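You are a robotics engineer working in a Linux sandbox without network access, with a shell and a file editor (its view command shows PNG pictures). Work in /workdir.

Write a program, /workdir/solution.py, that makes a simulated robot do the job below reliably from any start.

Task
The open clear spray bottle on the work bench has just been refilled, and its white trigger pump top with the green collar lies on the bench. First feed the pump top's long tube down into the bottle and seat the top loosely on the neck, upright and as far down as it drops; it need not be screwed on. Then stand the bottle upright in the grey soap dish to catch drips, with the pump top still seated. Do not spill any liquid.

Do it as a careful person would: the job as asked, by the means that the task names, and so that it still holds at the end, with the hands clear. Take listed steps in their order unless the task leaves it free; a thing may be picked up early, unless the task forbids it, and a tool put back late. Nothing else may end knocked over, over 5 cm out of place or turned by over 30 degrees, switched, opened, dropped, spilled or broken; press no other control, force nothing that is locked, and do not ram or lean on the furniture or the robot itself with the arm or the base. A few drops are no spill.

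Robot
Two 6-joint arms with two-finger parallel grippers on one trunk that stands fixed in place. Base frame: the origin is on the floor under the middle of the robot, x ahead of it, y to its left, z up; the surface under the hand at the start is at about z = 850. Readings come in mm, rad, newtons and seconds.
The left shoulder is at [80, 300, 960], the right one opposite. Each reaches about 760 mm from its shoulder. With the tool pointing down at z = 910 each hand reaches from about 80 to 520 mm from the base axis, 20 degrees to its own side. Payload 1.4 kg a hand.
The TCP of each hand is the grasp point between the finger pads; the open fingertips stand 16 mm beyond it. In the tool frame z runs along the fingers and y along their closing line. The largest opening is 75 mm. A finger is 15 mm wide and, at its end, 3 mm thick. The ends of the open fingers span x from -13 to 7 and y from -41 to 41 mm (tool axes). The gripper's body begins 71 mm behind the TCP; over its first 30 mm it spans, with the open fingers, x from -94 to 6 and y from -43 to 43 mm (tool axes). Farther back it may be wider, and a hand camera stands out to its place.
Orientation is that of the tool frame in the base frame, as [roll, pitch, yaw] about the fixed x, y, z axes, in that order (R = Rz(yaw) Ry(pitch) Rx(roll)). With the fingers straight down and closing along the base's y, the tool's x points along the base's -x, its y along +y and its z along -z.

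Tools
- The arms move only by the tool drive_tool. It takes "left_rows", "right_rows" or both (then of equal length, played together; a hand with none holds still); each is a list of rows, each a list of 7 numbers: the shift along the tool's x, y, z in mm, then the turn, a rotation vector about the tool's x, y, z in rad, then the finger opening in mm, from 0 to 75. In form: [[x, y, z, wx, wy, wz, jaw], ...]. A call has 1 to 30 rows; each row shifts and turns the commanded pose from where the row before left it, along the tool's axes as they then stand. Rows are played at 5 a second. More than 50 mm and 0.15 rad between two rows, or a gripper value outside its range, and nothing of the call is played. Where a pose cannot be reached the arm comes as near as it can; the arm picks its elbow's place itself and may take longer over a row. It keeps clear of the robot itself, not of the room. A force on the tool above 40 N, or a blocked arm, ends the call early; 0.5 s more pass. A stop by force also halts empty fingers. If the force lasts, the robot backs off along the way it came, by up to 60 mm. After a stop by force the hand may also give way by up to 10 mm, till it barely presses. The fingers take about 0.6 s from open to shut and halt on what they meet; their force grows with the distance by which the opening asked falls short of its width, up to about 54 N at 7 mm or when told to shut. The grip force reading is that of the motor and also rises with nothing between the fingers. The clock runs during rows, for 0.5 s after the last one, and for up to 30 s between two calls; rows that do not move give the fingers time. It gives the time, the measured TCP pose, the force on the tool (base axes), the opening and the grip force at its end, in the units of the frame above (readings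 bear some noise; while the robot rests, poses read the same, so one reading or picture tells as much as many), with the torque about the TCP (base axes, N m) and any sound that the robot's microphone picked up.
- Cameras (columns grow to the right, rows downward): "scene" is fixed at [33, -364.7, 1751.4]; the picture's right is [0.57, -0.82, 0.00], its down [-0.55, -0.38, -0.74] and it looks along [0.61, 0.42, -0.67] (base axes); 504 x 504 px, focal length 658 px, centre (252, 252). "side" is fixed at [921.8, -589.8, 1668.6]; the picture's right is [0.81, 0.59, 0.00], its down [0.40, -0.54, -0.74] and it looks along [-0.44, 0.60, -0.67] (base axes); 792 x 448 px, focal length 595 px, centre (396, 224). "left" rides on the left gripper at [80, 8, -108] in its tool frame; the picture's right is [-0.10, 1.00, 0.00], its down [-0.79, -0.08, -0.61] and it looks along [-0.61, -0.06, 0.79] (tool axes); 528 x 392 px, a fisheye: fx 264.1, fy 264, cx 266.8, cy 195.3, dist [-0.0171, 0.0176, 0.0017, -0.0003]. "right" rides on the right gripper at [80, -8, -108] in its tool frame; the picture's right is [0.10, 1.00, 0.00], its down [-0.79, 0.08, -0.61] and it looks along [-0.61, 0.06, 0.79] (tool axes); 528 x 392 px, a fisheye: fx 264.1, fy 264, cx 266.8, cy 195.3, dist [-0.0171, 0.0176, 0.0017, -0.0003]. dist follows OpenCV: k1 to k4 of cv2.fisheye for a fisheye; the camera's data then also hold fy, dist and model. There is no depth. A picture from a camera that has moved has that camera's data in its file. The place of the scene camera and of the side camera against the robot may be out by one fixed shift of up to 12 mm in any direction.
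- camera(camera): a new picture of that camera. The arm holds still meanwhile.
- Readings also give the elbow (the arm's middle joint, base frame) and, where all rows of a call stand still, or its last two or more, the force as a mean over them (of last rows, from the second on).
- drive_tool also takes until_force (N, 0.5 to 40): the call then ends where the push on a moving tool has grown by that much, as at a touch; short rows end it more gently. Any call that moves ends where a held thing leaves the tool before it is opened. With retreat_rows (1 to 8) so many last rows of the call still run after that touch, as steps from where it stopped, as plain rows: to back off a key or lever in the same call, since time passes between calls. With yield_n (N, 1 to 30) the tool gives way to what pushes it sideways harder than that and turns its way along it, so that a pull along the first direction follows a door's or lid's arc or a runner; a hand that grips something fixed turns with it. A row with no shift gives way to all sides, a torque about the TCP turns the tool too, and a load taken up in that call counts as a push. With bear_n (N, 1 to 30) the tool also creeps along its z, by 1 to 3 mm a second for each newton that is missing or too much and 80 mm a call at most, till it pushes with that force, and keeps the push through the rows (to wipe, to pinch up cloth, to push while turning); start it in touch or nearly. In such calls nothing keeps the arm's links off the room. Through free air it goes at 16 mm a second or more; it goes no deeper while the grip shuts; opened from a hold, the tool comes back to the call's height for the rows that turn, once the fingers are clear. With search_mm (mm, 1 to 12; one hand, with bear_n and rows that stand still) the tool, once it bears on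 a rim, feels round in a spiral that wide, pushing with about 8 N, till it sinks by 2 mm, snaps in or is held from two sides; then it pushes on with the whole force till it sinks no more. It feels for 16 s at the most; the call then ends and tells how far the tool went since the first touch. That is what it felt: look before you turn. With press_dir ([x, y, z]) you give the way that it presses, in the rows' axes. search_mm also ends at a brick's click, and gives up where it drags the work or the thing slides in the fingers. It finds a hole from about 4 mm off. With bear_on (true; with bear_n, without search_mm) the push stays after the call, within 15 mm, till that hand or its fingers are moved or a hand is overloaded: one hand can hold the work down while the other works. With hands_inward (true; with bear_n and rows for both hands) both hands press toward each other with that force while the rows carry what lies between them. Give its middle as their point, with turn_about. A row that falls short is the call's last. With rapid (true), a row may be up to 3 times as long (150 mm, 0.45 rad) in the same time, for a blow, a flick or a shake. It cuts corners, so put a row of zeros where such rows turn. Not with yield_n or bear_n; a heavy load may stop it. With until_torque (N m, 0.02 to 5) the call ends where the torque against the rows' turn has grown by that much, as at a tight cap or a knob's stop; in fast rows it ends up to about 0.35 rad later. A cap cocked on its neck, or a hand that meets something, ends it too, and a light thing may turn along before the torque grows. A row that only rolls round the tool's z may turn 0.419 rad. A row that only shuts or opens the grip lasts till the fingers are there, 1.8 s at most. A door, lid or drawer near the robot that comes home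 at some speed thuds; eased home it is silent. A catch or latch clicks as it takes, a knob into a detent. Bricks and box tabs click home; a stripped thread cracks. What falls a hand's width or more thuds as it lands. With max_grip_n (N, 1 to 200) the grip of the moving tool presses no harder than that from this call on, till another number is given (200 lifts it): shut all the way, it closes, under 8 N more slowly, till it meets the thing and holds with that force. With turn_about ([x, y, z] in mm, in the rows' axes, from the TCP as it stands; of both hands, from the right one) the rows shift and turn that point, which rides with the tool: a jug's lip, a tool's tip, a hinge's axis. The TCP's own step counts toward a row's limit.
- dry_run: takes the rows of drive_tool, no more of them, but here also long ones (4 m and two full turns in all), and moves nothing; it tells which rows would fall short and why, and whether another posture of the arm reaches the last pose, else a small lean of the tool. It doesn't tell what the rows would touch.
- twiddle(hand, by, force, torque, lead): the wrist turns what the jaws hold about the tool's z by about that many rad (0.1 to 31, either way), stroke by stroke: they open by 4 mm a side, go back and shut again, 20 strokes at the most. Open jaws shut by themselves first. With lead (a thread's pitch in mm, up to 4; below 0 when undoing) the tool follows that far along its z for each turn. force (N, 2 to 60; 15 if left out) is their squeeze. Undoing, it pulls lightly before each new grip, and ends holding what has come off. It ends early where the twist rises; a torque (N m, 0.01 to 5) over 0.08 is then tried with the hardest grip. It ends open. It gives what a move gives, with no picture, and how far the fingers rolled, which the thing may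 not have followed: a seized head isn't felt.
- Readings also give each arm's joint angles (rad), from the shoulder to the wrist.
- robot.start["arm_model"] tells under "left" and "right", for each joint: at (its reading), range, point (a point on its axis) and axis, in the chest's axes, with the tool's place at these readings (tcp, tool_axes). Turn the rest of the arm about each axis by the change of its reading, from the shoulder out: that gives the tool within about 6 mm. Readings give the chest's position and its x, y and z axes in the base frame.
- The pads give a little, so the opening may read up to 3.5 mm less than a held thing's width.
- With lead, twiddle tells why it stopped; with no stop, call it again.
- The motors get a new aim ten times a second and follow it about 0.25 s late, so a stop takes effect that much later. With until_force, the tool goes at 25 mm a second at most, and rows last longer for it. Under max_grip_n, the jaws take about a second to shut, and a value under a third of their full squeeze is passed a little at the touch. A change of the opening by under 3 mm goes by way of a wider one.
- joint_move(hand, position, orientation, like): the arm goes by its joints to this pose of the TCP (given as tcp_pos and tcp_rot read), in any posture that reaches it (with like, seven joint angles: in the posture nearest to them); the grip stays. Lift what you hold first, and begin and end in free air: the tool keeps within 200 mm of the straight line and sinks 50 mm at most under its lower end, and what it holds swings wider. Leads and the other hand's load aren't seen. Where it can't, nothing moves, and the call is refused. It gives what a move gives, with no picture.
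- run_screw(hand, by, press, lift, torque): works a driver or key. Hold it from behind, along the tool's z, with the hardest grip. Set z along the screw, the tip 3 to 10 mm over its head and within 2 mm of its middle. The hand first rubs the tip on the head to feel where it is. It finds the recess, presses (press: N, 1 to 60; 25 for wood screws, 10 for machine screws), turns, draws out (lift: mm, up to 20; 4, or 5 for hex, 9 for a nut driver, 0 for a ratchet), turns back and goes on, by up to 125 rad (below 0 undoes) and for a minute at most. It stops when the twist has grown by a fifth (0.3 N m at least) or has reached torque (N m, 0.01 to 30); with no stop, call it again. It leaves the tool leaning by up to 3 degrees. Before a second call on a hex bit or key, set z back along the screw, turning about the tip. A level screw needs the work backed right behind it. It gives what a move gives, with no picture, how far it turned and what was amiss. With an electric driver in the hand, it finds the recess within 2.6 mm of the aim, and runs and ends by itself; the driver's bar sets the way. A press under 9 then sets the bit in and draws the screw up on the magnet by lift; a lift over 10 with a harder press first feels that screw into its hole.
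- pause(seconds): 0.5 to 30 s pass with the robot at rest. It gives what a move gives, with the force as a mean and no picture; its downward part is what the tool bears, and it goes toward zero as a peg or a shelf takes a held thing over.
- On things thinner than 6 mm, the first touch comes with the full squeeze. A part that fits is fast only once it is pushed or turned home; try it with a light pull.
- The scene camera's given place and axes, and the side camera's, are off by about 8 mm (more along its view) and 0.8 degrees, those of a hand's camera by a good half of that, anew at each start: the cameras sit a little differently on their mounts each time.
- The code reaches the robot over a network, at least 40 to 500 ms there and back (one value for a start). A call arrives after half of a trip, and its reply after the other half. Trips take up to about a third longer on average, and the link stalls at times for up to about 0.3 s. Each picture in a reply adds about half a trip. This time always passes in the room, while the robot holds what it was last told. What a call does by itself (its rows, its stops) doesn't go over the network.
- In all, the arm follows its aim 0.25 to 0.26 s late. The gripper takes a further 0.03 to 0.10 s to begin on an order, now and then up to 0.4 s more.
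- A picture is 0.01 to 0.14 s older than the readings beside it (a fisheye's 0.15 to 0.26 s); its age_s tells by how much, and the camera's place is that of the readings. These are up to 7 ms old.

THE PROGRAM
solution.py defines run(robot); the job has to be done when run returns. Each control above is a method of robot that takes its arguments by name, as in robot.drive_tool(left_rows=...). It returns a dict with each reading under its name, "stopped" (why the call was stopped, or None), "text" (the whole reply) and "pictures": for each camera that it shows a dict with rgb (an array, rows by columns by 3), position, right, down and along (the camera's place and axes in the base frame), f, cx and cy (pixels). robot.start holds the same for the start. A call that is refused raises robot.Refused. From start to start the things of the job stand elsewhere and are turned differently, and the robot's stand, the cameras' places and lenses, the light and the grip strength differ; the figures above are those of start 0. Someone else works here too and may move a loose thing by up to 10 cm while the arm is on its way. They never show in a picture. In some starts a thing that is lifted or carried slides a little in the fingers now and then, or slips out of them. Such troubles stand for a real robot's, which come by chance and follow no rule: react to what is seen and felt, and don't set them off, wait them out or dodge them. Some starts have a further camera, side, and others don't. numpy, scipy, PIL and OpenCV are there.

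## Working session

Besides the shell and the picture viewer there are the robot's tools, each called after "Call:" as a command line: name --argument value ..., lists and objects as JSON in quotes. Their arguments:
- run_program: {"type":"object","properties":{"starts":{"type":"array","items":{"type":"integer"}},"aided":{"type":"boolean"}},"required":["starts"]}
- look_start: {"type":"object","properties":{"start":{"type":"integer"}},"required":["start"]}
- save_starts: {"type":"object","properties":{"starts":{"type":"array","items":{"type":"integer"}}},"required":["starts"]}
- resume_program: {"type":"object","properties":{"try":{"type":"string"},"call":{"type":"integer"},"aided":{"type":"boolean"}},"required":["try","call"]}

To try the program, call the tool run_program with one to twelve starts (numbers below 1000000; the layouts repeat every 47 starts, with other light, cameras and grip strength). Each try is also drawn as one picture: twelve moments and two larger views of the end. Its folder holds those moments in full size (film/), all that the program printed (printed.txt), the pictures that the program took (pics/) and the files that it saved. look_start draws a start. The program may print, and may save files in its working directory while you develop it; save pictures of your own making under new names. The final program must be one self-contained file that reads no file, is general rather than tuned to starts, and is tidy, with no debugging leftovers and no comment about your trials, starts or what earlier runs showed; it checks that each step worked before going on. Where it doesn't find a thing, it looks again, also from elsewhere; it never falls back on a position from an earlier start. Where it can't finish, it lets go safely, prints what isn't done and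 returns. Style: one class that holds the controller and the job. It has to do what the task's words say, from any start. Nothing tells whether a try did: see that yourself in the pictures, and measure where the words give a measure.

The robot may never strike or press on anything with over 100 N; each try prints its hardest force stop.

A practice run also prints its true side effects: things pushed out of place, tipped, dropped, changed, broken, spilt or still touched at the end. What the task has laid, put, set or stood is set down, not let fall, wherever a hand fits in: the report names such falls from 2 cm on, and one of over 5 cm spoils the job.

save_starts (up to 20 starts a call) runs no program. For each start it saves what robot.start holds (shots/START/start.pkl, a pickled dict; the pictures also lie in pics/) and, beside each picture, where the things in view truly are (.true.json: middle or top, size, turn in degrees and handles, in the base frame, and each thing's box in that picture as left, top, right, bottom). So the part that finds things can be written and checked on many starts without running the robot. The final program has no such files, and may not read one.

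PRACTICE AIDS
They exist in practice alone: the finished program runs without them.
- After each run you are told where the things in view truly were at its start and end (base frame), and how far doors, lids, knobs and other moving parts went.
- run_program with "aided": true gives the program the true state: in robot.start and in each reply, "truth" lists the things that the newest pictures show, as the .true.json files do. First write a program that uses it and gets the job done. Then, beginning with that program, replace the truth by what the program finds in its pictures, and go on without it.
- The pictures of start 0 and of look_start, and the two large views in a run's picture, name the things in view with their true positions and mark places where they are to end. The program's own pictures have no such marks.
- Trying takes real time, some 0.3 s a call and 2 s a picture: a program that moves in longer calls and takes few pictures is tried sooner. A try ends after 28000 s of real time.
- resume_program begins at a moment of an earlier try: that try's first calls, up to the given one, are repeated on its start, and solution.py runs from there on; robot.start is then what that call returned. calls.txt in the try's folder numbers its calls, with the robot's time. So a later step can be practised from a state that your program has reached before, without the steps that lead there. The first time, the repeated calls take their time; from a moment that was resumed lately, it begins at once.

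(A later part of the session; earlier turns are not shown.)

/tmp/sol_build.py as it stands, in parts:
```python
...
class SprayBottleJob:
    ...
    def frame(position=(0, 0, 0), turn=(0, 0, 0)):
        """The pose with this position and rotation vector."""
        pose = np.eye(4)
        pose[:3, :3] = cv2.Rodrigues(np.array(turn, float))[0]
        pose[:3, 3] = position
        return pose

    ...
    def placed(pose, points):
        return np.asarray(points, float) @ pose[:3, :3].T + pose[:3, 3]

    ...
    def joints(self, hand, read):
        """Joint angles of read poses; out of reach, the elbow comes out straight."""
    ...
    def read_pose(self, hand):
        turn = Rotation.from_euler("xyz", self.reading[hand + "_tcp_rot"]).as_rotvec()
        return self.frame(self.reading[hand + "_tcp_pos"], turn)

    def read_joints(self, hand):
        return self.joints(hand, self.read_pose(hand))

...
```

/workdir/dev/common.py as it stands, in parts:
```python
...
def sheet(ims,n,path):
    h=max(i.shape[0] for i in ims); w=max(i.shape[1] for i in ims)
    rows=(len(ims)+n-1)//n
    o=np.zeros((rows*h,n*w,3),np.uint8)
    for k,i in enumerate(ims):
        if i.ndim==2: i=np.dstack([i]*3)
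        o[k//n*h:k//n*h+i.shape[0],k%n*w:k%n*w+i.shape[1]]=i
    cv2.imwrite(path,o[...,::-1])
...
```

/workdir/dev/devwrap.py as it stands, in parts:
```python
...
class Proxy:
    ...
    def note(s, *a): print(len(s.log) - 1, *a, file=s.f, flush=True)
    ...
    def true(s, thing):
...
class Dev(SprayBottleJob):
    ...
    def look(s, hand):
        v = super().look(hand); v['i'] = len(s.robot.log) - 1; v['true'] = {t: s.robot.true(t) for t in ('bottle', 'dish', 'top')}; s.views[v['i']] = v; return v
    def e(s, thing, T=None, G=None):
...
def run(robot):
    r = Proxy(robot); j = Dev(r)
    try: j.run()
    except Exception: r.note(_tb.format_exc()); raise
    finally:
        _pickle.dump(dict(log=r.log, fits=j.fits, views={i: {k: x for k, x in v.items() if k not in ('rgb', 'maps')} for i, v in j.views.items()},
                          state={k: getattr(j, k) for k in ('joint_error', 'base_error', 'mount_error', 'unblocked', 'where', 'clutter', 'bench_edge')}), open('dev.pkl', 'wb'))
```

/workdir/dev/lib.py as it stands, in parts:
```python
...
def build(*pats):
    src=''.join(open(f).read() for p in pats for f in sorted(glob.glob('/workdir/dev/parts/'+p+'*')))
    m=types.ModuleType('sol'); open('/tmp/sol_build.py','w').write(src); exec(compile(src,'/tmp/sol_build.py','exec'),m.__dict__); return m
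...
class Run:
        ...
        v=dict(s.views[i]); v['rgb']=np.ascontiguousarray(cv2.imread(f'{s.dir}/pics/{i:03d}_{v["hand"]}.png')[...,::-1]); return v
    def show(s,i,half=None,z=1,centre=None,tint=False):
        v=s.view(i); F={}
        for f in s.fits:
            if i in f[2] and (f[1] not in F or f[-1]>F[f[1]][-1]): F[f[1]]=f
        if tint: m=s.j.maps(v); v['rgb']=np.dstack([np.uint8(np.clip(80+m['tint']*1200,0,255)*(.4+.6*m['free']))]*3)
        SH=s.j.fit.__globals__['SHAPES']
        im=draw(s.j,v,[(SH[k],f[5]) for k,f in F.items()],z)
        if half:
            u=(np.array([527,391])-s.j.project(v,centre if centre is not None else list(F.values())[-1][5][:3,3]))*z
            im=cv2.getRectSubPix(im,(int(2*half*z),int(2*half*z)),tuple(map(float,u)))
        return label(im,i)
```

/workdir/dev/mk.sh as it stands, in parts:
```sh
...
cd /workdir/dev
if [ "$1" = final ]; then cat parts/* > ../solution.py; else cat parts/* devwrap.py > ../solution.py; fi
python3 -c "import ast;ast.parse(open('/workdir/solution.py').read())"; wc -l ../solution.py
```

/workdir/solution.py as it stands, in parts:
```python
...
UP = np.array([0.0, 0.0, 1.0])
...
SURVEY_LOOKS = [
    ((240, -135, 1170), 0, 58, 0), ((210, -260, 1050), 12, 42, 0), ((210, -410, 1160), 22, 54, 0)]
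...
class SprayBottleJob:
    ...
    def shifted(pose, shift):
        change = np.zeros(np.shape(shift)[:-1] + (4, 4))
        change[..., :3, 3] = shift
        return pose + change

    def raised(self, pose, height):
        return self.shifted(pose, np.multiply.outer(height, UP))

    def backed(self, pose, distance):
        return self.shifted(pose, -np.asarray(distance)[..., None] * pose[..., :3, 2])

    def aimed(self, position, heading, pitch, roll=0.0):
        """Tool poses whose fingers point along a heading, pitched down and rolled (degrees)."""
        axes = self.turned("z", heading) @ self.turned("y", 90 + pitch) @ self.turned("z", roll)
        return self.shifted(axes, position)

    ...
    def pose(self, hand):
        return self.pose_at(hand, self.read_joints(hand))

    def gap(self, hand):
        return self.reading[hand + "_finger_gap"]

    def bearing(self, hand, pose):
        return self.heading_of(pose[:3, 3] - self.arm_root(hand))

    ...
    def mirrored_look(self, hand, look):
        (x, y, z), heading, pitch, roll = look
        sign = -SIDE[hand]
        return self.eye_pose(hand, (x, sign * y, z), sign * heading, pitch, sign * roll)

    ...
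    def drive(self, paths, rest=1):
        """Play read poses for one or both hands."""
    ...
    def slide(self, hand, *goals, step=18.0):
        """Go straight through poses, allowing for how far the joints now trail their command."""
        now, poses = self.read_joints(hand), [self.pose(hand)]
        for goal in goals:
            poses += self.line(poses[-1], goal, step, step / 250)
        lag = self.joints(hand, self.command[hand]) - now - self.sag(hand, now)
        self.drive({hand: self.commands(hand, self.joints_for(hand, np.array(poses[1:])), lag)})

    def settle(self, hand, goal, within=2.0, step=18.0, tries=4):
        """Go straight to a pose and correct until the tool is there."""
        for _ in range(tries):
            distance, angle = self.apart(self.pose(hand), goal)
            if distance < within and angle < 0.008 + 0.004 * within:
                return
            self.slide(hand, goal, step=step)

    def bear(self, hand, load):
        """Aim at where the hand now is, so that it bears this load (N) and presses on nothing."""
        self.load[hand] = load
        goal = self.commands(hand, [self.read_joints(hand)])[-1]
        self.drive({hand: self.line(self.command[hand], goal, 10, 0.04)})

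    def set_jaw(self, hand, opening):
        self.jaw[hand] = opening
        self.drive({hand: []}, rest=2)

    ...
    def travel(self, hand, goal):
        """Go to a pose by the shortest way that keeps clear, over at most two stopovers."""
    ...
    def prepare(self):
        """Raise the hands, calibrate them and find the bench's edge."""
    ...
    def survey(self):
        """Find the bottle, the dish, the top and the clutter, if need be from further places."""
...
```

```bash
cd /workdir/dev; cat > t17.py <<'E'
from lib import *
S=build('1','2','3','4'); ims=[]
for n,ids in (('008_start88',(110,111)),('008_start19',(186,187))):
    r=Run(S,n)
    for i in ids:
        c=r.j.placed(r.views[i]['true']['bottle'],[0,0,228]); z=5 if i==ids[0] else 2.8
        ims+=[r.show(i,210/z,z,c),r.show(i,210/z,z,c,True)]
sheet(ims,4,'a.png')
for n,a,b in (('008_start0',134,147),('008_start88',212,232)):
  r=Run(S,n)
  for i in range(a,b):
    m,k,o=r.log[i]
    for h in ('left','right'):
        if h+'_rows' in k: print(i,h,len(k[h+'_rows']),o['clock'],o[h+'_tcp_pos'],o[h+'_finger_gap'],o[h+'_grip_force'],o[h+'_force'],o['truth'].get('spray bottle',{}).get('centre'),o['truth'].get('spray bottle',{}).get('tilt'))
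E
python3 t17.py
```

```text
[ WARN:0@0.345] global loadsave.cpp:275 findDecoder imread_('/workdir/runs/008_start88/pics/110_left.png'): can't open/read file: check file path/integrity
Traceback (most recent call last):
  File "/workdir/dev/t17.py", line 7, in <module>
    ims+=[r.show(i,210/z,z,c),r.show(i,210/z,z,c,True)]
          ~~~~~~^^^^^^^^^^^^^
  File "/workdir/dev/lib.py", line 51, in show
    v=s.view(i); F={}
  File "/workdir/dev/lib.py", line 49, in view
    v=dict(s.views[i]); v['rgb']=np.ascontiguousarray(cv2.imread(f'{s.dir}/pics/{i:03d}_{v["hand"]}.png')[...,::-1]); return v
                                                      ~~~~~~~~~~~~~~~~~~~~~~~~~~~~~~~~~~~~~~~~~~~~~~~~~~~^^^^^^^^^^
TypeError: 'NoneType' object is not subscriptable
```

View /workdir/dev/a.png

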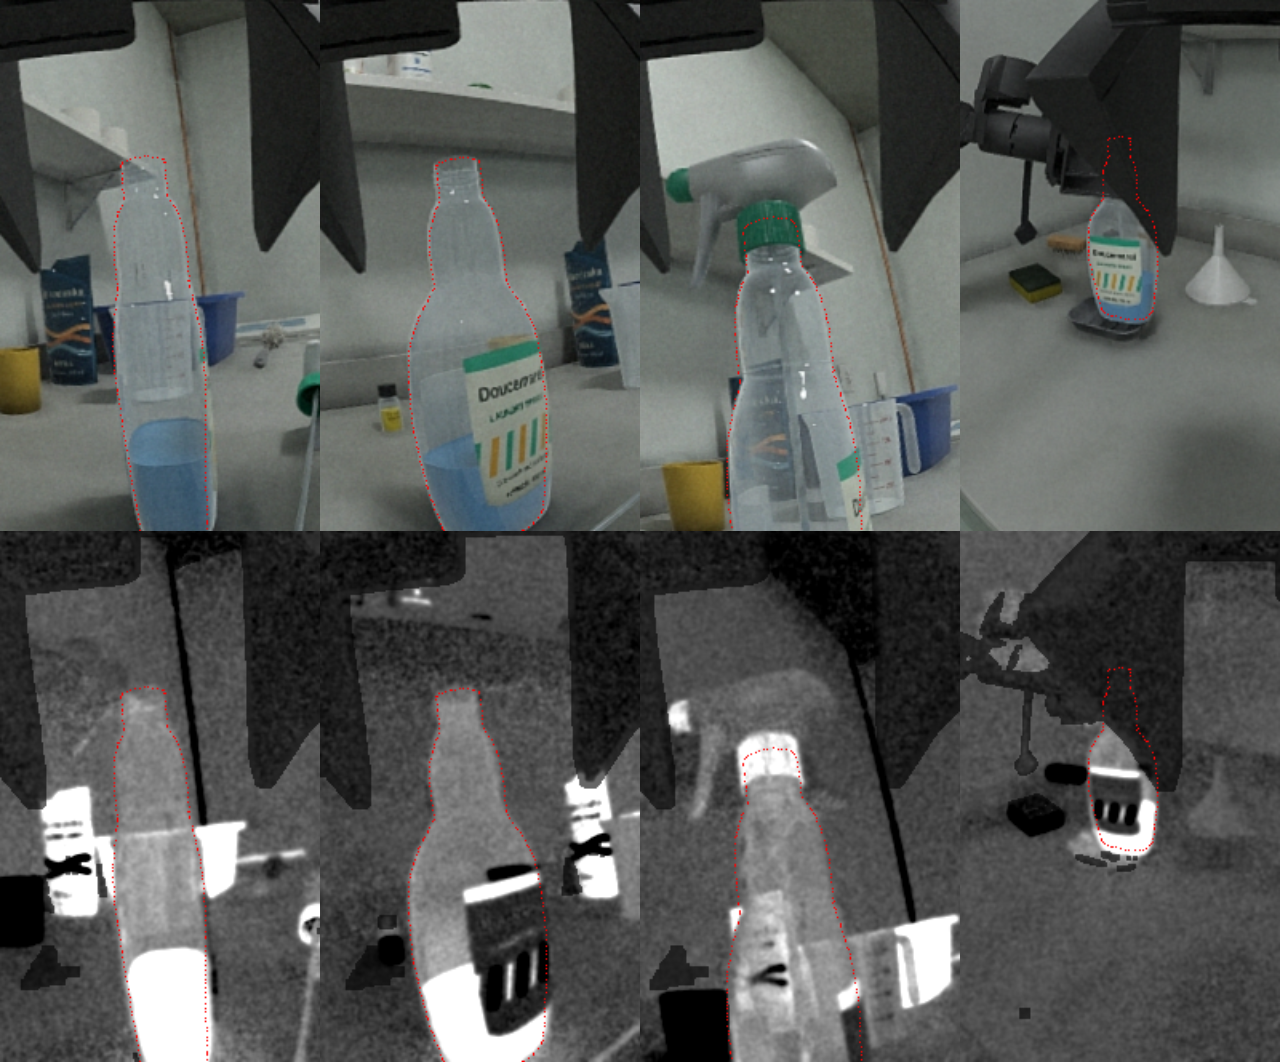

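```bash
cd /workdir/dev; ls ../runs/008_start88/pics | grep png | tr '\n' ' ' | cut -c1-900; echo; ls ../runs/008_start88/pics | wc -l; python3 - <<'E'
from lib import *
S=build('1','2','3','4')
for n,a,b in (('008_start0',134,147),('008_start88',212,232)):
  r=Run(S,n)
  for i in range(a,b):
    m,k,o=r.log[i]
    for h in ('left','right'):
        if h+'_rows' in k: print(i,h,len(k[h+'_rows']),o['clock'],o[h+'_tcp_pos'],o[h+'_finger_gap'],o[h+'_grip_force'],o[h+'_force'],o['truth'].get('spray bottle',{}).get('centre'),o['truth'].get('spray bottle',{}).get('tilt'))
E
sed -n '/^189 advance/,/^250/p' ../runs/008_start88/dbg.txt | cut -c1-170 | head -30
```

```text
000_left.png 000_right.png 000_scene.png 000_side.png 003_left.png 004_right.png 007_left.png 008_right.png 010_left.png 011_right.png 014_left.png 015_right.png 017_left.png 018_right.png 020_left.png 021_right.png 024_left.png 025_right.png 027_left.png 028_right.png 030_left.png 032_right.png 034_left.png 035_right.png 040_left.png 041_right.png 044_left.png 045_right.png 047_left.png 048_right.png 052_left.png 053_right.png 056_left.png 057_right.png 063_left.png 064_right.png 071_left.png 072_right.png 078_left.png 079_right.png 082_left.png 083_right.png 085_left.png 086_right.png 088_left.png 089_right.png 093_left.png 094_right.png 098_left.png 099_right.png 102_left.png 103_right.png 109_left.png 110_right.png 116_left.png 117_right.png 122_left.png 123_right.png 128_left.png 129_right.png 134_left.png 135_right.png 140_left.png 141_right.png 146_left.png 147_right.png 154_left.

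280
134 right 2 197.5 [744.8, -167.5, 1023.4] 75.1 0.1 [-7.2, -2.5, 0.4] [741.0, -164.0, 969.0] 0
137 right 2 199.9 [745.3, -167.7, 1023.4] 44.0 53.9 [-2.0, -0.3, 0.6] [742.0, -163.0, 969.0] 0
138 left 5 201.7 [572.4, 117.8, 1057.6] 75.1 0.1 [-2.9, 1.5, 0.2] [742.0, -164.0, 969.0] 0
140 right 7 204.7 [745.1, -165.4, 1027.7] 44.0 53.9 [7.8, 3.2, -4.1] [742.0, -163.0, 971.0] 0
141 right 3 206.6 [743.6, -167.2, 1064.7] 34.8 51.6 [4.7, 2.6, -0.6] [742.0, -163.0, 969.0] 1
142 right 4 208.2 [743.1, -165.5, 1065.0] 33.5 53.6 [1.5, 2.1, 2.3] [742.0, -162.0, 970.0] 1
143 right 4 209.8 [743.0, -166.9, 1064.1] 33.5 53.6 [3.9, 1.1, 4.6] [742.0, -163.0, 970.0] 1
144 right 4 211.4 [743.5, -165.3, 1063.1] 33.5 52.1 [-9.5, -5.5, 4.7] [742.0, -162.0, 970.0] 1
145 right 30 218.2 [735.7, -21.6, 1107.7] 32.4 46.8 [-9.6, -4.1, -1.6] [730.0, -40.0, 971.0] 4
146 right 9 220.8 [734.4, 5.6, 1107.2] 32.4 47.2 [-8.4, -3.0, -1.2] [731.0, -27.0, 972.0] 10
214 right 6 255.0 [555.4, -140.9, 1003.2] 75.0 0.0 [-2.9, -0.2, 0.9] [531.0, -139.0, 969.0] 0
215 right 2 255.9 [555.3, -139.7, 1001.7] 75.0 0.2 [-3.5, -0.3, 0.6] [531.0, -139.0, 969.0] 0
218 right 2 257.3 [556.9, -141.7, 1005.0] 75.0 0.1 [1.9, -0.6, 1.5] [531.0, -139.0, 969.0] 0
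219 right 2 258.3 [555.6, -139.4, 1000.7] 75.0 0.1 [1.1, -0.7, 1.9] [531.0, -139.0, 969.0] 0
220 right 2 259.3 [555.5, -140.0, 998.7] 75.0 0.1 [1.7, -0.3, -1.4] [531.0, -139.0, 969.0] 0
221 right 2 260.3 [554.9, -139.7, 1002.2] 75.0 0.0 [1.6, 0.2, -1.7] [531.0, -139.0, 969.0] 0
222 right 2 261.9 [554.9, -139.6, 1002.4] 44.2 57.2 [1.4, -0.6, -1.2] [532.0, -141.0, 969.0] 1
223 left 8 264.1 [451.6, 225.3, 1072.6] 75.0 0.0 [3.2, -0.9, 2.1] [532.0, -141.0, 969.0] 1
225 right 6 266.0 [555.3, -140.8, 1003.4] 44.2 56.7 [1.9, 1.3, -0.8] [532.0, -141.0, 969.0] 1
226 right 3 267.2 [554.9, -140.2, 1026.9] 45.2 0.1 [-0.2, -0.6, -4.8] [518.0, -147.0, 969.0] 1
227 right 2 268.7 [555.4, -140.9, 1028.4] 41.6 56.9 [-1.8, -0.9, -1.6] [516.0, -148.0, 969.0] 1
228 right 2 269.7 [555.5, -141.2, 1028.1] 41.6 57.1 [-2.3, -0.7, 2.1] [516.0, -147.0, 969.0] 1
229 right 2 270.6 [555.8, -140.6, 1027.9] 41.6 56.7 [-0.9, -1.0, 1.9] [517.0, -147.0, 969.0] 1
230 right 27 276.6 [606.8, 103.1, 1043.1] 41.6 56.5 [-5.9, -6.7, -1.8] [562.0, 96.0, 979.0] 5
189 advance False t=222.9
200 locate bottle True [ 531.2 -139.   848.5] err 0.2 -0.0 -1.5 / 1 q 0.79
200 locate dish True [585.1 107.2 847.7] err -1.9 -0.8 -2.3 / -1 q 0.89
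204 locate_top True [ 532.1 -138.3 1082.2] err 0.2 1.2 -0.8 / -2 1 -0 depth 221.3 q 0.65 0.62 0.61 0.65 0.74 0.73 0.73 0.65 0.65 0.62 0.62 0.65 0.63 0.74
204 map_clutter (np.float64(265.0), 187)
208 confirm bottle err -0.9 -0.0 -0.7 / 2 moved 2.0 q 0.67 0.64
213 confirm bottle err 0.9 -1.1 -0.5 / 5 moved 4.0 q 0.71 0.66
217 confirm bottle err 1.7 -0.3 -0.5 / 3 moved 3.5 q 0.66 0.60
222 pick bottle right gap 44.2 [168.6  -0.4 -34.7] [ 8.3  7.3 95.8] err 0.7 1.7 -0.5 / 3
224 confirm dish err -1.0 -0.8 -2.3 / 0 moved 1.4 q 0.84 0.84
229 settle [0.  0.1 9. ] 1.7
229 lift 15.0 err 21.8 7.9 24.9 / 3
230 carry_bottle err 17.3 0.8 31.4 / 3 TRUE bottle [562.  96. 856.] tilt 5 top-b [  6.4   6.8 236.7] tilt 5 in dish [ 59. -56.   6.] 9
232 confirm!FAILED dish err -34.0 -45.8 -2.3 / 14 moved 12.1 q 0.35
232 advance!FAILED FAILED t=276.6
232 recover False
238 locate dish True [615.  151.9 849.5] err -5.0 -1.1 -0.5 / 1 q 0.37 0.45 0.42 0.62 0.55 0.49 0.46 0.54 0.75
242 lift 42.0 err 18.3 0.2 31.6 / 3
243 carry_bottle err 23.2 9.7 27.0 / 3 TRUE bottle [482.  -6. 850.] tilt 1
247 settle [0.3 0.2 9.4] 1.5
248 lower!FAILED 27.6 TRUE bottle [482.  -7. 850.] tilt 1
248 advance!FAILED FAILED t=298.4
251 lift 15.0 err 23.8 10.1 28.2 / 3
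252 carry_bottle err 27.9 13.3 28.2 / 3 TRUE bottle [476. -10. 849.] tilt 4
256 settle [ 0.2  0.5 10. ] 2.0
257 lower!FAILED 27.7 TRUE bottle [481.  -7. 850.] tilt 1
257 recover!FAILED True
263 locate dish True [614.4 152.4 849.4] err -5.6 -1.6 -0.6 / -1 q 0.86
265 lift 15.0 err 37.8 18.6 28.9 / 3
266 carry_bottle err 30.9 14.7 28.9 / 3 TRUE bottle [475. -11. 849.] tilt 5
```

```bash
cd /workdir/dev; cat > t18.py <<'E'
from lib import *
S=build('1','2','3','4')
def series(r,h):
    j=r.j; j.reading=r.log[0][2]; C=j.read_pose(h); out=[]
    for i,(m,k,o) in enumerate(r.log):
        if h+'_rows' in k:
            for row in k[h+'_rows']: C=C@j.frame(row[:3],row[3:6])
            j.reading=o
            if o['stopped'] or 'out of reach' in o['text']: C=j.read_pose(h)
            out.append((i,np.degrees(j.joints(h,C)),np.degrees(j.read_joints(h)),len(k[h+'_rows'])))
        elif m=='drive_tool' and out and out[-1][3]:
            j.reading=o; out.append((i,out[-1][1],np.degrees(j.read_joints(h)),0))
    return out
if __name__=='__main__':
  for n,a,b in (('008_start88',205,222),('008_start19',88,103)):
    s=series(Run(S,n),'right')
    for p,c in zip(s,s[1:]):
        if a<=c[0]<=b: print(c[0],'n%2d'%c[3],'dcmd',' '.join('%6.2f'%x for x in c[1]-p[1]),'| dq',' '.join('%6.2f'%x for x in c[2]-p[2]),'| lag',' '.join('%5.2f'%x for x in c[1]-c[2]))
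E
python3 t18.py; grep -n "settle" ../runs/008_start19/dbg.txt | head -8
```

```text
205 n 0 dcmd   0.00   0.00   0.00   0.00   0.00   0.00 | dq   0.02  -0.03   0.05  -0.02  -0.02   0.02 | lag  0.46 -0.43  0.73 -1.00  0.06  0.74
206 n13 dcmd  15.28  25.80  48.85 -114.33 -27.54  15.51 | dq  15.34  24.63  49.56 -114.73 -27.00  15.84 | lag  0.40  0.73  0.02 -0.60 -0.48  0.41
209 n 6 dcmd  -0.29   4.74  -8.81   4.01   1.39   0.36 | dq   0.04   4.83  -8.11   2.88   0.47   0.27 | lag  0.08  0.65 -0.68  0.53  0.44  0.50
210 n 2 dcmd  -0.28  -0.21  -0.28   0.13   0.37   0.09 | dq  -0.15  -0.00  -0.39   0.61   0.49   0.09 | lag -0.06  0.44 -0.57  0.04  0.32  0.50
211 n 2 dcmd  -0.08  -0.18   0.23  -0.73  -0.21  -0.00 | dq  -0.07  -0.04  -0.02  -0.39   0.00   0.29 | lag -0.06  0.30 -0.32 -0.30  0.11  0.21
214 n 6 dcmd  -2.00   5.24  -8.95   4.12   5.10   0.99 | dq  -1.98   5.00  -8.73   3.06   4.75   0.62 | lag -0.09  0.54 -0.53  0.76  0.46  0.57
215 n 2 dcmd   0.14   0.04  -0.13   0.36   0.11   0.30 | dq   0.07  -0.12  -0.20   0.94   0.15   0.13 | lag -0.02  0.70 -0.47  0.17  0.41  0.75
218 n 2 dcmd   1.19   0.33   0.66  -1.96  -3.99   0.01 | dq   0.63   0.22   0.04  -1.27  -2.88   0.36 | lag  0.55  0.81  0.16 -0.53 -0.69  0.39
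219 n 2 dcmd   0.35   0.12   0.38  -0.13  -0.34  -0.64 | dq   0.38   0.53   0.32  -0.63  -0.26  -0.21 | lag  0.51  0.40  0.21 -0.02 -0.78 -0.04
220 n 2 dcmd  -0.07  -0.85  -0.05   0.75  -0.09  -0.19 | dq   0.03  -0.02   0.04   0.43  -0.25  -0.11 | lag  0.42 -0.43  0.12  0.29 -0.62 -0.12
221 n 2 dcmd  -0.11  -0.43  -0.11   0.08   0.35  -0.04 | dq   0.09  -0.60  -0.03   0.46  -0.08  -0.10 | lag  0.22 -0.26  0.03 -0.08 -0.19 -0.06
222 n 2 dcmd   0.00  -0.00  -0.00   0.00  -0.00  -0.00 | dq  -0.00  -0.03  -0.02   0.05   0.07  -0.08 | lag  0.22 -0.23  0.06 -0.14 -0.25  0.01
88 n 6 dcmd  -2.29   1.52   5.91  -6.49   1.21  -2.30 | dq  -1.98   1.40   5.67  -6.43   0.50  -1.52 | lag -0.23  0.99 -0.40  0.24  0.32 -0.37
89 n 2 dcmd  -0.04   0.12  -0.80   0.76   0.26  -0.12 | dq  -0.06   0.04  -0.00   0.24   0.22  -0.17 | lag -0.20  1.07 -1.21  0.76  0.36 -0.32
90 n 2 dcmd   0.04   0.08  -0.80   0.40   0.04   0.09 | dq   0.03   0.43  -1.57   1.02   0.03  -0.01 | lag -0.19  0.73 -0.43  0.14  0.37 -0.22
93 n 6 dcmd  -2.00   3.60   1.52  -3.21   1.36  -1.84 | dq  -1.87   3.42   1.72  -3.08   1.38  -1.88 | lag -0.32  0.91 -0.64  0.01  0.35 -0.18
94 n 2 dcmd  -0.12   0.18  -0.80   0.59  -0.04   0.17 | dq  -0.12   0.34  -0.68   0.50  -0.03   0.09 | lag -0.32  0.76 -0.76  0.10  0.34 -0.10
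95 n 2 dcmd   0.00  -0.38  -0.12  -0.14   0.01   0.03 | dq   0.03   0.14  -0.70   0.08   0.06   0.11 | lag -0.35  0.24 -0.17 -0.12  0.29 -0.18
96 n 2 dcmd  -0.03  -0.55   0.97  -0.22  -0.09  -0.10 | dq  -0.12  -0.05   0.65  -0.31   0.02  -0.14 | lag -0.25 -0.26  0.16 -0.03  0.19 -0.13
99 n 4 dcmd  -0.16   9.59 -17.47  11.53   0.77   1.38 | dq  -0.10   7.88 -15.54  10.71   0.65   1.21 | lag -0.32  1.45 -1.77  0.79  0.30  0.03
100 n 3 dcmd  -0.07   0.95  -1.37   0.00   0.02  -0.25 | dq  -0.07   1.72  -2.79   0.88   0.07  -0.01 | lag -0.31  0.67 -0.36 -0.08  0.25 -0.20
101 n 3 dcmd   0.01  -1.59   2.15  -0.00  -0.09  -0.18 | dq  -0.03  -0.60   2.62  -0.54  -0.06   0.04 | lag -0.28 -0.32 -0.83  0.45  0.21 -0.42
102 n 2 dcmd   0.05  -0.21  -1.20   0.00   0.00  -0.21 | dq  -0.16   0.04  -1.49   0.18   0.10  -0.75 | lag -0.07 -0.57 -0.54  0.27  0.11  0.12
103 n 7 dcmd   4.60 -14.38  12.83  -4.02  -3.44   3.33 | dq   4.41 -13.74  12.07  -3.90  -3.14   3.08 | lag  0.12 -1.22  0.21  0.15 -0.19  0.37
8:50 settle [-1.4  1.2 -1.5] 0.6
15:68 settle [-0.5  0.  -2.1] 0.3
26:96 settle [ 0.2 -0.5 -2.3] 0.2
28:102 settle [10.9  4.9 -0.6] 2.6
41:134 settle [ 49.3  28.8 -43. ] 9.7
49:151 settle [-0.4 -0.1  1.6] 0.3
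58:173 settle [-0.   0.4  1.1] 0.4
60:179 settle [-0.4 -0.4  0.9] 0.1
```

```bash
cd /workdir/dev; python3 - <<'E'
p='devwrap.py'; s=open(p).read()
s=s.replace("s.views[v['i']] = v; return v","s.views[v['i']] = {**v, 'rgb': cv2.imencode('.png', v['rgb'])[1]}; return v")
s=s.replace("views={i: {k: x for k, x in v.items() if k not in ('rgb', 'maps')} for i, v in j.views.items()}","views=j.views")
s=s.replace("    try: j.run()\n","    try: globals().get('experiment', Dev.run)(j)\n")
open(p,'w').write(s)
p='lib.py'; s=open(p).read()
a=s.index("        v=dict(s.views[i]); v['rgb']"); b=s.index("    def show")
s=s[:a]+"        v=dict(s.views[i]); v['rgb']=cv2.imdecode(v['rgb'],1); return v\n"+s[b:]
open(p,'w').write(s)
E
cat > e5.py <<'E'
def experiment(j):
    r=j.robot; j.prepare(); j.survey(); h='right'
    def rep(n):
        b=r.t['spray bottle']; T=j.pose(h)
        r.note(n,'t',j.reading['clock'],'gap',j.gap(h),j.reading[h+'_grip_force'],'tcp z %.1f'%(T[2,3]-850),'bz',b['centre'][2]-969,'tilt',b['tilt'],'in tool',j.placed(inv(T),b['centre']))
    j.travel(h,j.mirrored_look(h,SURVEY_LOOKS[1]))
    for z,pitch in ((180,0),(171,-10),(185,10),(177,-10)):
        B=r.true('bottle'); j.where['bottle']=B; G=j.backed(j.aimed(j.placed(B,z*UP),j.bearing(h,B),pitch),-6)
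        j.travel(h,j.backed(G,70)); j.settle(h,G); j.set_jaw(h,0); rep(('grip',z,pitch))
        try:
            j.bear(h,2.6); rep('bear')
            j.slide(h,j.raised(G,15),step=12); rep('lift')
            for k in range(3): j.drive({h:[]}); rep('rest')
            for d in (20,40,60,40,20,0): j.slide(h,j.shifted(G,(-d/2,d,15))); rep('move')
            j.slide(h,j.raised(G,-5),step=5); rep('down')
        except RuntimeError as e: r.note(e)
        j.bear(h,0); rep('bear0'); j.set_jaw(h,75); rep('open'); j.slide(h,j.backed(j.pose(h),70))
E
cat parts/* devwrap.py e5.py > ../solution.py
```

```text
(no output)
```

Call:
run_program --starts '[88,0,7]' --aided true

```text
start 88: the program ran to its end; ended at 151 s after 120 calls; force stops 0; side effects: none; picture: runs/009_start88/film.png
truly, at the start (base frame, mm): spray head middle [449.0, -194.0, 883.0], turned -91.0 degrees; spray bottle middle [531.0, -138.0, 969.0], turned -69.0 degrees; soap dish middle [587.0, 108.0, 862.0], turned -78.0 degrees; trigger middle [448.0, -287.0, 868.0], turned to -0.0 degrees (shut 0.0, open 19.0); spray nozzle middle [448.0, -321.0, 859.0], turned to 90.0 degrees (shut 0.0, open 90.0); left bench drawer middle [471.0, 307.0, 712.0], slid to 0.0 (shut 0.0, open 340.0); scouring sponge middle [600.0, 350.0, 865.0]; middle bench drawer middle [471.0, -220.0, 712.0], slid to 0.0 (shut 0.0, open 340.0); bar of soap middle [760.0, 310.0, 865.0], turned -75.0 degrees; nail brush middle [760.0, 450.0, 867.0], turned -70.0 degrees; measuring jug middle [690.0, -510.0, 922.0], turned -120.0 degrees
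truly, at the end (base frame, mm): spray head middle [449.0, -194.0, 883.0], turned -91.0 degrees; spray bottle middle [538.0, -133.0, 969.0], turned -55.0 degrees; soap dish middle [587.0, 108.0, 862.0], turned -78.0 degrees; trigger middle [448.0, -287.0, 868.0], turned to -0.0 degrees (shut 0.0, open 19.0); middle bench drawer middle [471.0, -220.0, 712.0], slid to 0.0 (shut 0.0, open 340.0); vial cap middle [820.0, -150.0, 904.0], turned -90.0 degrees; oil vial middle [820.0, -150.0, 879.0], turned -90.0 degrees; scouring sponge middle [600.0, 350.0, 865.0]; funnel middle [800.0, 70.0, 912.0], turned -90.0 degrees; measuring jug middle [690.0, -510.0, 922.0], turned -120.0 degrees; left bench drawer middle [471.0, 307.0, 712.0], slid to 0.0 (shut 0.0, open 340.0)
truly, parts that move: trigger turns from 0 (shut) to 19 (open) degrees: -0 at the start, -0 to -0 on the way, -0 at the end; spray nozzle turns from 0 (shut) to 90 (open) degrees: 90 at the start, 90 to 90 on the way, 90 at the end; left bench drawer slides from 0 (shut) to 340 (open) mm: 0 at the start, 0 to 0 on the way, 0 at the end; middle bench drawer slides from 0 (shut) to 340 (open) mm: 0 at the start, 0 to 0 on the way, 0 at the end; utility room light switch turns from -7 (shut) to 7 (open) degrees: 7 at the start, 7 to 7 on the way, 7 at the end

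start 0: the program ran to its end; ended at 192 s after 116 calls; force stops 0; side effects: none; picture: runs/009_start0/film.png
truly, at the start (base frame, mm): spray head middle [512.0, -205.0, 883.0], turned -91.0 degrees; spray bottle middle [735.0, -159.0, 969.0], turned -121.0 degrees; soap dish middle [735.0, 2.0, 862.0], turned 143.0 degrees; trigger middle [511.0, -298.0, 868.0], turned to -0.0 degrees (shut 0.0, open 19.0); spray nozzle middle [511.0, -332.0, 859.0], turned to 90.0 degrees (shut 0.0, open 90.0); middle bench drawer middle [571.0, -270.0, 712.0], slid to 0.0 (shut 0.0, open 340.0); left bench drawer middle [571.0, 257.0, 712.0], slid to 0.0 (shut 0.0, open 340.0); scouring sponge middle [700.0, 300.0, 865.0]; measuring jug middle [754.0, -520.0, 922.0], turned -120.0 degrees
truly, at the end (base frame, mm): spray head middle [512.0, -205.0, 883.0], turned -91.0 degrees; spray bottle middle [759.0, -137.0, 969.0], turned -123.0 degrees; soap dish middle [735.0, 5.0, 862.0], turned 143.0 degrees; vial cap middle [920.0, -200.0, 904.0], turned -90.0 degrees; oil vial middle [920.0, -200.0, 879.0], turned -90.0 degrees; trigger middle [511.0, -298.0, 868.0], turned to -0.0 degrees (shut 0.0, open 19.0); spray nozzle middle [511.0, -332.0, 859.0], turned to 90.0 degrees (shut 0.0, open 90.0); funnel middle [900.0, 20.0, 912.0], turned -90.0 degrees; middle bench drawer middle [571.0, -270.0, 712.0], slid to 0.0 (shut 0.0, open 340.0); plastic tumbler middle [933.0, -380.0, 896.0], turned -90.0 degrees; measuring jug middle [754.0, -520.0, 922.0], turned -120.0 degrees
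truly, parts that move: trigger turns from 0 (shut) to 19 (open) degrees: -0 at the start, -0 to -0 on the way, -0 at the end; spray nozzle turns from 0 (shut) to 90 (open) degrees: 90 at the start, 90 to 90 on the way, 90 at the end; middle bench drawer slides from 0 (shut) to 340 (open) mm: 0 at the start, 0 to 0 on the way, 0 at the end; left bench drawer slides from 0 (shut) to 340 (open) mm: 0 at the start, 0 to 0 on the way, 0 at the end; utility room light switch turns from -7 (shut) to 7 (open) degrees: 7 at the start, 7 to 7 on the way, 7 at the end; bathroom light switch turns from -7 (shut) to 7 (open) degrees: 7 at the start, 7 to 7 on the way, 7 at the end

start 7: the program ran to its end; ended at 163 s after 118 calls; force stops 0; side effects: none; picture: runs/009_start7/film.png
truly, at the start (base frame, mm): spray head middle [549.0, -163.0, 883.0], turned -91.0 degrees; spray bottle middle [699.0, -133.0, 969.0], turned 120.0 degrees; soap dish middle [661.0, 36.0, 862.0], turned 8.0 degrees; spray nozzle middle [548.0, -290.0, 859.0], turned to 90.0 degrees (shut 0.0, open 90.0); trigger middle [548.0, -256.0, 868.0], turned to -0.0 degrees (shut 0.0, open 19.0); left bench drawer middle [571.0, 357.0, 712.0], slid to 0.0 (shut 0.0, open 340.0); middle bench drawer middle [571.0, -170.0, 712.0], slid to 0.0 (shut 0.0, open 340.0); scouring sponge middle [700.0, 400.0, 865.0]; measuring jug middle [790.0, -478.0, 922.0], turned -120.0 degrees
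truly, at the end (base frame, mm): spray head middle [631.0, -159.0, 877.0], turned 173.0 degrees; spray bottle middle [709.0, -122.0, 969.0], turned 123.0 degrees; soap dish middle [661.0, 36.0, 862.0], turned 8.0 degrees; trigger middle [589.0, -243.0, 864.0], turned to -0.0 degrees (shut 0.0, open 19.0); spray nozzle middle [571.0, -273.0, 859.0], turned to 90.0 degrees (shut 0.0, open 90.0); vial cap middle [920.0, -100.0, 904.0], turned -90.0 degrees; middle bench drawer middle [571.0, -170.0, 712.0], slid to 0.0 (shut 0.0, open 340.0); oil vial middle [920.0, -100.0, 879.0], turned -90.0 degrees; utility room light switch middle [113.0, 633.0, 1203.0], turned to 7.0 degrees (shut -7.0, open 7.0); measuring jug middle [790.0, -478.0, 922.0], turned -120.0 degrees; bathroom light switch middle [86.0, 633.0, 1203.0], turned to 7.0 degrees (shut -7.0, open 7.0); funnel middle [900.0, 120.0, 912.0], turned -90.0 degrees; plastic tumbler middle [970.0, -338.0, 896.0], turned -90.0 degrees
truly, parts that move: spray nozzle turns from 0 (shut) to 90 (open) degrees: 90 at the start, 90 to 90 on the way, 90 at the end; trigger turns from 0 (shut) to 19 (open) degrees: -0 at the start, -0 to -0 on the way, -0 at the end; left bench drawer slides from 0 (shut) to 340 (open) mm: 0 at the start, 0 to 0 on the way, 0 at the end; middle bench drawer slides from 0 (shut) to 340 (open) mm: 0 at the start, 0 to 0 on the way, 0 at the end; utility room light switch turns from -7 (shut) to 7 (open) degrees: 7 at the start, 7 to 7 on the way, 7 at the end; bathroom light switch turns from -7 (shut) to 7 (open) degrees: 7 at the start, 7 to 7 on the way, 7 at the end
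```

```bash
cd /workdir/runs; for s in 88 0 7; do echo == $s; grep -v "settle\|locate\|map_cl\|calib" 009_start$s/dbg.txt | awk '{k=$2; if ((k=="move"||k=="rest") && k==pk && ($6-pg)^2<0.1 && $7>30) next; pk=k; pg=$6; print}' | grep -v "bear0\|open" | sed 's/  */ /g' | cut -c1-110; done
```

```text
== 88
48 ('grip', 180, 0) t 55.9 gap 44.1 57.6 tcp z 180.3 bz 0.0 tilt 0 in tool [61.3 1.2 -6.6]
49 bear t 57.4 gap 44.1 56.9 tcp z 181.3 bz 0.0 tilt 0 in tool [62.3 0.9 -7. ]
50 lift t 58.6 gap 44.1 56.7 tcp z 194.1 bz 13.0 tilt 0 in tool [62.1 1. -7.8]
51 rest t 59.4 gap 44.1 57.1 tcp z 194.2 bz 13.0 tilt 0 in tool [62.2 0.7 -7. ]
54 move t 62.2 gap 44.1 57.0 tcp z 194.6 bz 13.0 tilt 1 in tool [62.6 -0.5 -6.5]
60 down t 69.9 gap 44.1 57.2 tcp z 181.2 bz 0.0 tilt 1 in tool [62.1 1.1 -7.1]
66 ('grip', 171, -10) t 79.3 gap 44.3 56.8 tcp z 169.5 bz 0.0 tilt 0 in tool [ 48.9 -0.9 -14.1]
67 bear t 81.1 gap 44.3 56.9 tcp z 170.1 bz 0.0 tilt 0 in tool [ 49.4 -0.8 -14.3]
68 lift t 82.2 gap 43.9 55.2 tcp z 188.8 bz 18.0 tilt 1 in tool [ 50. -0.3 -14.9]
69 rest t 83.0 gap 43.9 55.1 tcp z 188.9 bz 18.0 tilt 1 in tool [ 50.1 -0.2 -15. ]
72 move t 85.8 gap 43.9 55.2 tcp z 191.3 bz 19.0 tilt 1 in tool [ 51.1 -0.4 -16.5]
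78 down t 93.8 gap 43.9 54.8 tcp z 171.8 bz 0.0 tilt 1 in tool [ 50.4 1.8 -17.1]
85 ('grip', 185, 10) t 105.1 gap 43.7 56.7 tcp z 185.4 bz 0.0 tilt 1 in tool [66.7 1.1 4.1]
86 bear t 106.7 gap 43.7 56.7 tcp z 186.2 bz 1.0 tilt 1 in tool [66.4 0.2 4.3]
87 lift t 107.9 gap 43.7 56.5 tcp z 198.2 bz 12.0 tilt 1 in tool [67.5 1.4 4.2]
88 rest t 108.7 gap 43.7 56.8 tcp z 198.3 bz 12.0 tilt 1 in tool [67.6 1.4 4.1]
91 move t 111.4 gap 43.7 56.8 tcp z 199.6 bz 14.0 tilt 1 in tool [66.9 -1.1 4.2]
93 move t 114.3 gap 42.5 57.1 tcp z 202.9 bz 17.0 tilt 2 in tool [67.7 -0.6 1. ]
95 move t 116.7 gap 42.0 54.3 tcp z 198.7 bz 12.0 tilt 2 in tool [68.8 1.3 -0.3]
97 down t 119.8 gap 42.0 54.7 tcp z 187.2 bz 1.0 tilt 3 in tool [68.1 2. -0.5]
105 ('grip', 177, -10) t 132.0 gap 43.0 56.5 tcp z 176.3 bz 0.0 tilt 0 in tool [ 55.5 -0.6 -15.8]
106 bear t 133.6 gap 43.0 57.3 tcp z 177.0 bz 0.0 tilt 0 in tool [ 56.1 -0.2 -15.9]
107 lift t 134.7 gap 43.0 56.6 tcp z 194.4 bz 17.0 tilt 1 in tool [ 56.5 1.3 -15.5]
108 rest t 135.5 gap 43.0 56.8 tcp z 194.5 bz 17.0 tilt 1 in tool [ 56.6 1.3 -15.5]
111 move t 138.3 gap 43.0 56.9 tcp z 191.2 bz 14.0 tilt 1 in tool [ 56.3 -0.4 -16.2]
117 down t 146.0 gap 43.0 57.4 tcp z 177.3 bz 0.0 tilt 1 in tool [ 56.3 0.1 -16.2]
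== 0
46 ('grip', 180, 0) t 66.9 gap 41.6 53.9 tcp z 181.0 bz 0.0 tilt 1 in tool [62. 1.3 -5.7]
47 bear t 69.3 gap 41.6 54.1 tcp z 182.9 bz 0.0 tilt 0 in tool [63.8 0.1 -6.1]
48 lift t 70.7 gap 41.6 53.7 tcp z 185.4 bz 2.0 tilt 1 in tool [64.4 0.6 -6.1]
49 rest t 71.7 gap 41.6 54.4 tcp z 185.6 bz 2.0 tilt 1 in tool [64.6 0.6 -6.1]
52 move t 75.6 gap 25.7 54.3 tcp z 223.1 bz 0.0 tilt 1 in tool [103.6 -1.9 -11.3]
58 down t 87.8 gap 25.9 53.9 tcp z 220.2 bz 1.0 tilt 3 in tool [ 98.2 4.9 -20. ]
64 ('grip', 171, -10) t 100.2 gap 41.0 54.1 tcp z 170.7 bz 0.0 tilt 0 in tool [ 50. -0.6 -14.5]
65 bear t 102.6 gap 41.0 53.9 tcp z 172.9 bz 0.0 tilt 0 in tool [ 52.1 -0.2 -15. ]
66 lift t 104.0 gap 41.0 53.6 tcp z 176.4 bz 3.0 tilt 1 in tool [ 52.5 0.7 -16.1]
67 rest t 105.0 gap 41.0 54.1 tcp z 176.7 bz 3.0 tilt 1 in tool [ 52.8 0.7 -16.1]
70 move t 108.4 gap 41.0 53.8 tcp z 191.3 bz 18.0 tilt 0 in tool [ 52.4 -0.4 -15.3]
71 move t 110.4 gap 26.2 54.4 tcp z 223.2 bz 0.0 tilt 1 in tool [ 99.3 -1.9 -31.8]
76 !! stopped in row 16 (right hand): the arm was blocked; the commanded pose is now the measured one ['stops 
76 a move was stopped: stopped in row 16 (right hand): the arm was blocked; the commanded pose is now the meas
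77 !! None ['stops so far: 1']
78 !! None ['stops so far: 1']
79 !! None ['stops so far: 1']
80 !! None ['stops so far: 1']
81 !! None ['stops so far: 1']
82 !! None ['stops so far: 1']
82 ('grip', 185, 10) t 133.4 gap 41.0 54.5 tcp z 181.7 bz 0.0 tilt 0 in tool [62.8 -0.5 5.2]
83 !! None ['stops so far: 1']
83 bear t 135.6 gap 41.0 53.8 tcp z 184.8 bz 1.0 tilt 0 in tool [64.9 1.7 5. ]
84 !! None ['stops so far: 1']
84 lift t 136.9 gap 41.0 53.8 tcp z 199.0 bz 15.0 tilt 0 in tool [65.1 0.6 5. ]
85 !! None ['stops so far: 1']
85 rest t 137.9 gap 41.0 54.0 tcp z 198.9 bz 15.0 tilt 0 in tool [65. 0.6 4.9]
86 !! None ['stops so far: 1']
86 rest t 139.0 gap 41.0 53.7 tcp z 199.0 bz 16.0 tilt 0 in tool [64.1 0.6 4.7]
87 !! None ['stops so far: 1']
87 rest t 140.0 gap 41.0 54.2 tcp z 199.1 bz 16.0 tilt 0 in tool [64.2 0.5 4.7]
88 !! None ['stops so far: 1']
88 move t 141.4 gap 41.0 53.5 tcp z 188.3 bz 3.0 tilt 1 in tool [66.5 0.1 5.2]
89 !! None ['stops so far: 1']
89 move t 143.0 gap 25.7 53.7 tcp z 232.5 bz 0.0 tilt 1 in tool [113.3 -2.9 7.7]
90 !! None ['stops so far: 1']
90 move t 144.8 gap 25.7 53.9 tcp z 230.4 bz 1.0 tilt 2 in tool [110.4 -4.7 4.6]
91 !! None ['stops so far: 1']
91 move t 146.4 gap 25.7 54.8 tcp z 229.8 bz 0.0 tilt 1 in tool [111. 1.1 5. ]
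92 !! None ['stops so far: 1']
92 move t 148.2 gap 25.4 53.6 tcp z 228.7 bz 0.0 tilt 2 in tool [110.2 4.3 3.7]
93 !! None ['stops so far: 1']
93 move t 150.2 gap 25.4 54.2 tcp z 227.7 bz 0.0 tilt 0 in tool [108.9 4.2 4.7]
94 !! None ['stops so far: 1']
94 down t 154.0 gap 25.4 54.0 tcp z 227.9 bz 0.0 tilt 1 in tool [108.7 5.1 -9.5]
95 !! None ['stops so far: 1']
96 !! None ['stops so far: 1']
97 !! None ['stops so far: 1']
98 !! None ['stops so far: 1']
99 !! None ['stops so far: 1']
100 !! None ['stops so far: 1']
101 !! None ['stops so far: 1']
101 ('grip', 177, -10) t 168.6 gap 41.3 54.1 tcp z 176.8 bz 0.0 tilt 0 in tool [ 55.9 -0.9 -16. ]
102 !! None ['stops so far: 1']
102 bear t 170.8 gap 41.3 54.0 tcp z 178.9 bz 0.0 tilt 0 in tool [ 58. 0.3 -16.5]
103 !! None ['stops so far: 1']
103 lift t 172.2 gap 41.3 53.9 tcp z 180.4 bz 1.0 tilt 1 in tool [ 58.6 -0.2 -16.5]
104 !! None ['stops so far: 1']
104 rest t 173.2 gap 41.3 54.5 tcp z 180.6 bz 1.0 tilt 1 in tool [ 58.8 -0.2 -16.6]
105 !! None ['stops so far: 1']
105 rest t 174.2 gap 41.3 54.2 tcp z 180.8 bz 1.0 tilt 1 in tool [ 58.9 -0.2 -16.6]
106 !! None ['stops so far: 1']
106 rest t 175.2 gap 41.3 53.6 tcp z 181.0 bz 1.0 tilt 1 in tool [ 59.1 -0.3 -16.6]
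107 !! None ['stops so far: 1']
107 move t 176.8 gap 41.3 53.7 tcp z 195.9 bz 17.0 tilt 1 in tool [ 57.9 -1.2 -16.8]
108 !! None ['stops so far: 1']
108 move t 178.2 gap 41.3 53.9 tcp z 190.1 bz 10.0 tilt 1 in tool [ 59. -0.4 -17.2]
109 !! None ['stops so far: 1']
109 move t 179.6 gap 41.3 53.9 tcp z 195.3 bz 16.0 tilt 1 in tool [ 58.3 -2.5 -16.4]
110 !! None ['stops so far: 1']
110 move t 180.8 gap 41.3 54.2 tcp z 199.8 bz 21.0 tilt 1 in tool [ 57.6 2.5 -16.9]
111 !! None ['stops so far: 1']
111 move t 182.2 gap 41.3 54.0 tcp z 192.3 bz 14.0 tilt 0 in tool [ 57.3 1.5 -17. ]
112 !! None ['stops so far: 1']
112 move t 183.6 gap 41.3 53.7 tcp z 194.7 bz 17.0 tilt 0 in tool [ 56.7 1.8 -16.7]
113 !! None ['stops so far: 1']
113 down t 185.9 gap 41.3 53.9 tcp z 177.8 bz 0.0 tilt 1 in tool [ 56.8 1.9 -16.3]
114 !! None ['stops so far: 1']
115 !! None ['stops so far: 1']
116 !! None ['stops so far: 1']
== 7
47 ('grip', 180, 0) t 60.8 gap 42.9 55.7 tcp z 180.7 bz 0.0 tilt 1 in tool [61.7 2.1 -6.3]
48 bear t 62.9 gap 42.9 55.9 tcp z 183.6 bz 1.0 tilt 1 in tool [63.6 0.5 -6.7]
49 lift t 64.0 gap 42.9 56.0 tcp z 189.9 bz 6.0 tilt 1 in tool [64.9 2.7 -7.1]
50 rest t 64.9 gap 42.9 56.1 tcp z 190.0 bz 6.0 tilt 1 in tool [65. 1.7 -7.4]
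53 move t 67.9 gap 42.9 56.1 tcp z 201.2 bz 18.0 tilt 1 in tool [64.2 -0.3 -6.6]
59 down t 76.4 gap 42.9 55.7 tcp z 182.1 bz 0.0 tilt 1 in tool [63. 2.5 -6.2]
66 ('grip', 171, -10) t 88.0 gap 42.9 56.5 tcp z 170.7 bz 0.0 tilt 0 in tool [ 49.9 0.5 -15.1]
67 bear t 90.1 gap 42.9 56.1 tcp z 172.4 bz 0.0 tilt 0 in tool [ 51.5 1. -15.6]
68 lift t 91.3 gap 42.9 55.7 tcp z 180.4 bz 7.0 tilt 1 in tool [ 52.5 0.3 -15.9]
69 rest t 92.2 gap 42.9 56.1 tcp z 180.5 bz 7.0 tilt 1 in tool [ 52.6 0.3 -15.9]
72 move t 95.2 gap 42.9 55.9 tcp z 194.9 bz 22.0 tilt 1 in tool [ 52. 0.5 -15.4]
78 down t 104.0 gap 42.9 55.5 tcp z 172.0 bz 0.0 tilt 1 in tool [ 51. 2.8 -15.3]
85 ('grip', 185, 10) t 115.8 gap 42.5 56.1 tcp z 183.4 bz 0.0 tilt 0 in tool [64.6 0.2 4.7]
86 bear t 117.9 gap 42.5 55.6 tcp z 185.2 bz 1.0 tilt 0 in tool [65.4 0. 4.6]
87 lift t 119.2 gap 42.5 55.9 tcp z 194.8 bz 9.0 tilt 1 in tool [67. 2.3 4.9]
88 rest t 120.1 gap 42.5 56.6 tcp z 195.0 bz 10.0 tilt 1 in tool [66.3 1.3 4.4]
91 move t 123.1 gap 42.5 55.9 tcp z 203.6 bz 18.0 tilt 1 in tool [66.8 -0.2 4.2]
97 down t 131.7 gap 42.5 55.5 tcp z 184.3 bz 0.0 tilt 1 in tool [65.5 2.1 3.7]
103 ('grip', 177, -10) t 142.7 gap 42.9 56.3 tcp z 177.2 bz 0.0 tilt 0 in tool [ 56.6 -0.9 -14.5]
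104 bear t 144.7 gap 42.9 55.8 tcp z 179.5 bz 0.0 tilt 0 in tool [ 58.8 -0.3 -15.2]
105 lift t 146.0 gap 42.9 56.5 tcp z 188.3 bz 8.0 tilt 1 in tool [ 59.5 -0.2 -15.9]
106 rest t 146.9 gap 42.9 55.9 tcp z 188.5 bz 8.0 tilt 1 in tool [ 59.7 -0.2 -16.1]
109 move t 150.0 gap 42.9 56.4 tcp z 194.5 bz 14.0 tilt 0 in tool [ 59.7 -0.3 -15.5]
115 down t 158.6 gap 42.9 56.1 tcp z 178.9 bz 0.0 tilt 1 in tool [ 58.1 2.4 -15.3]
```

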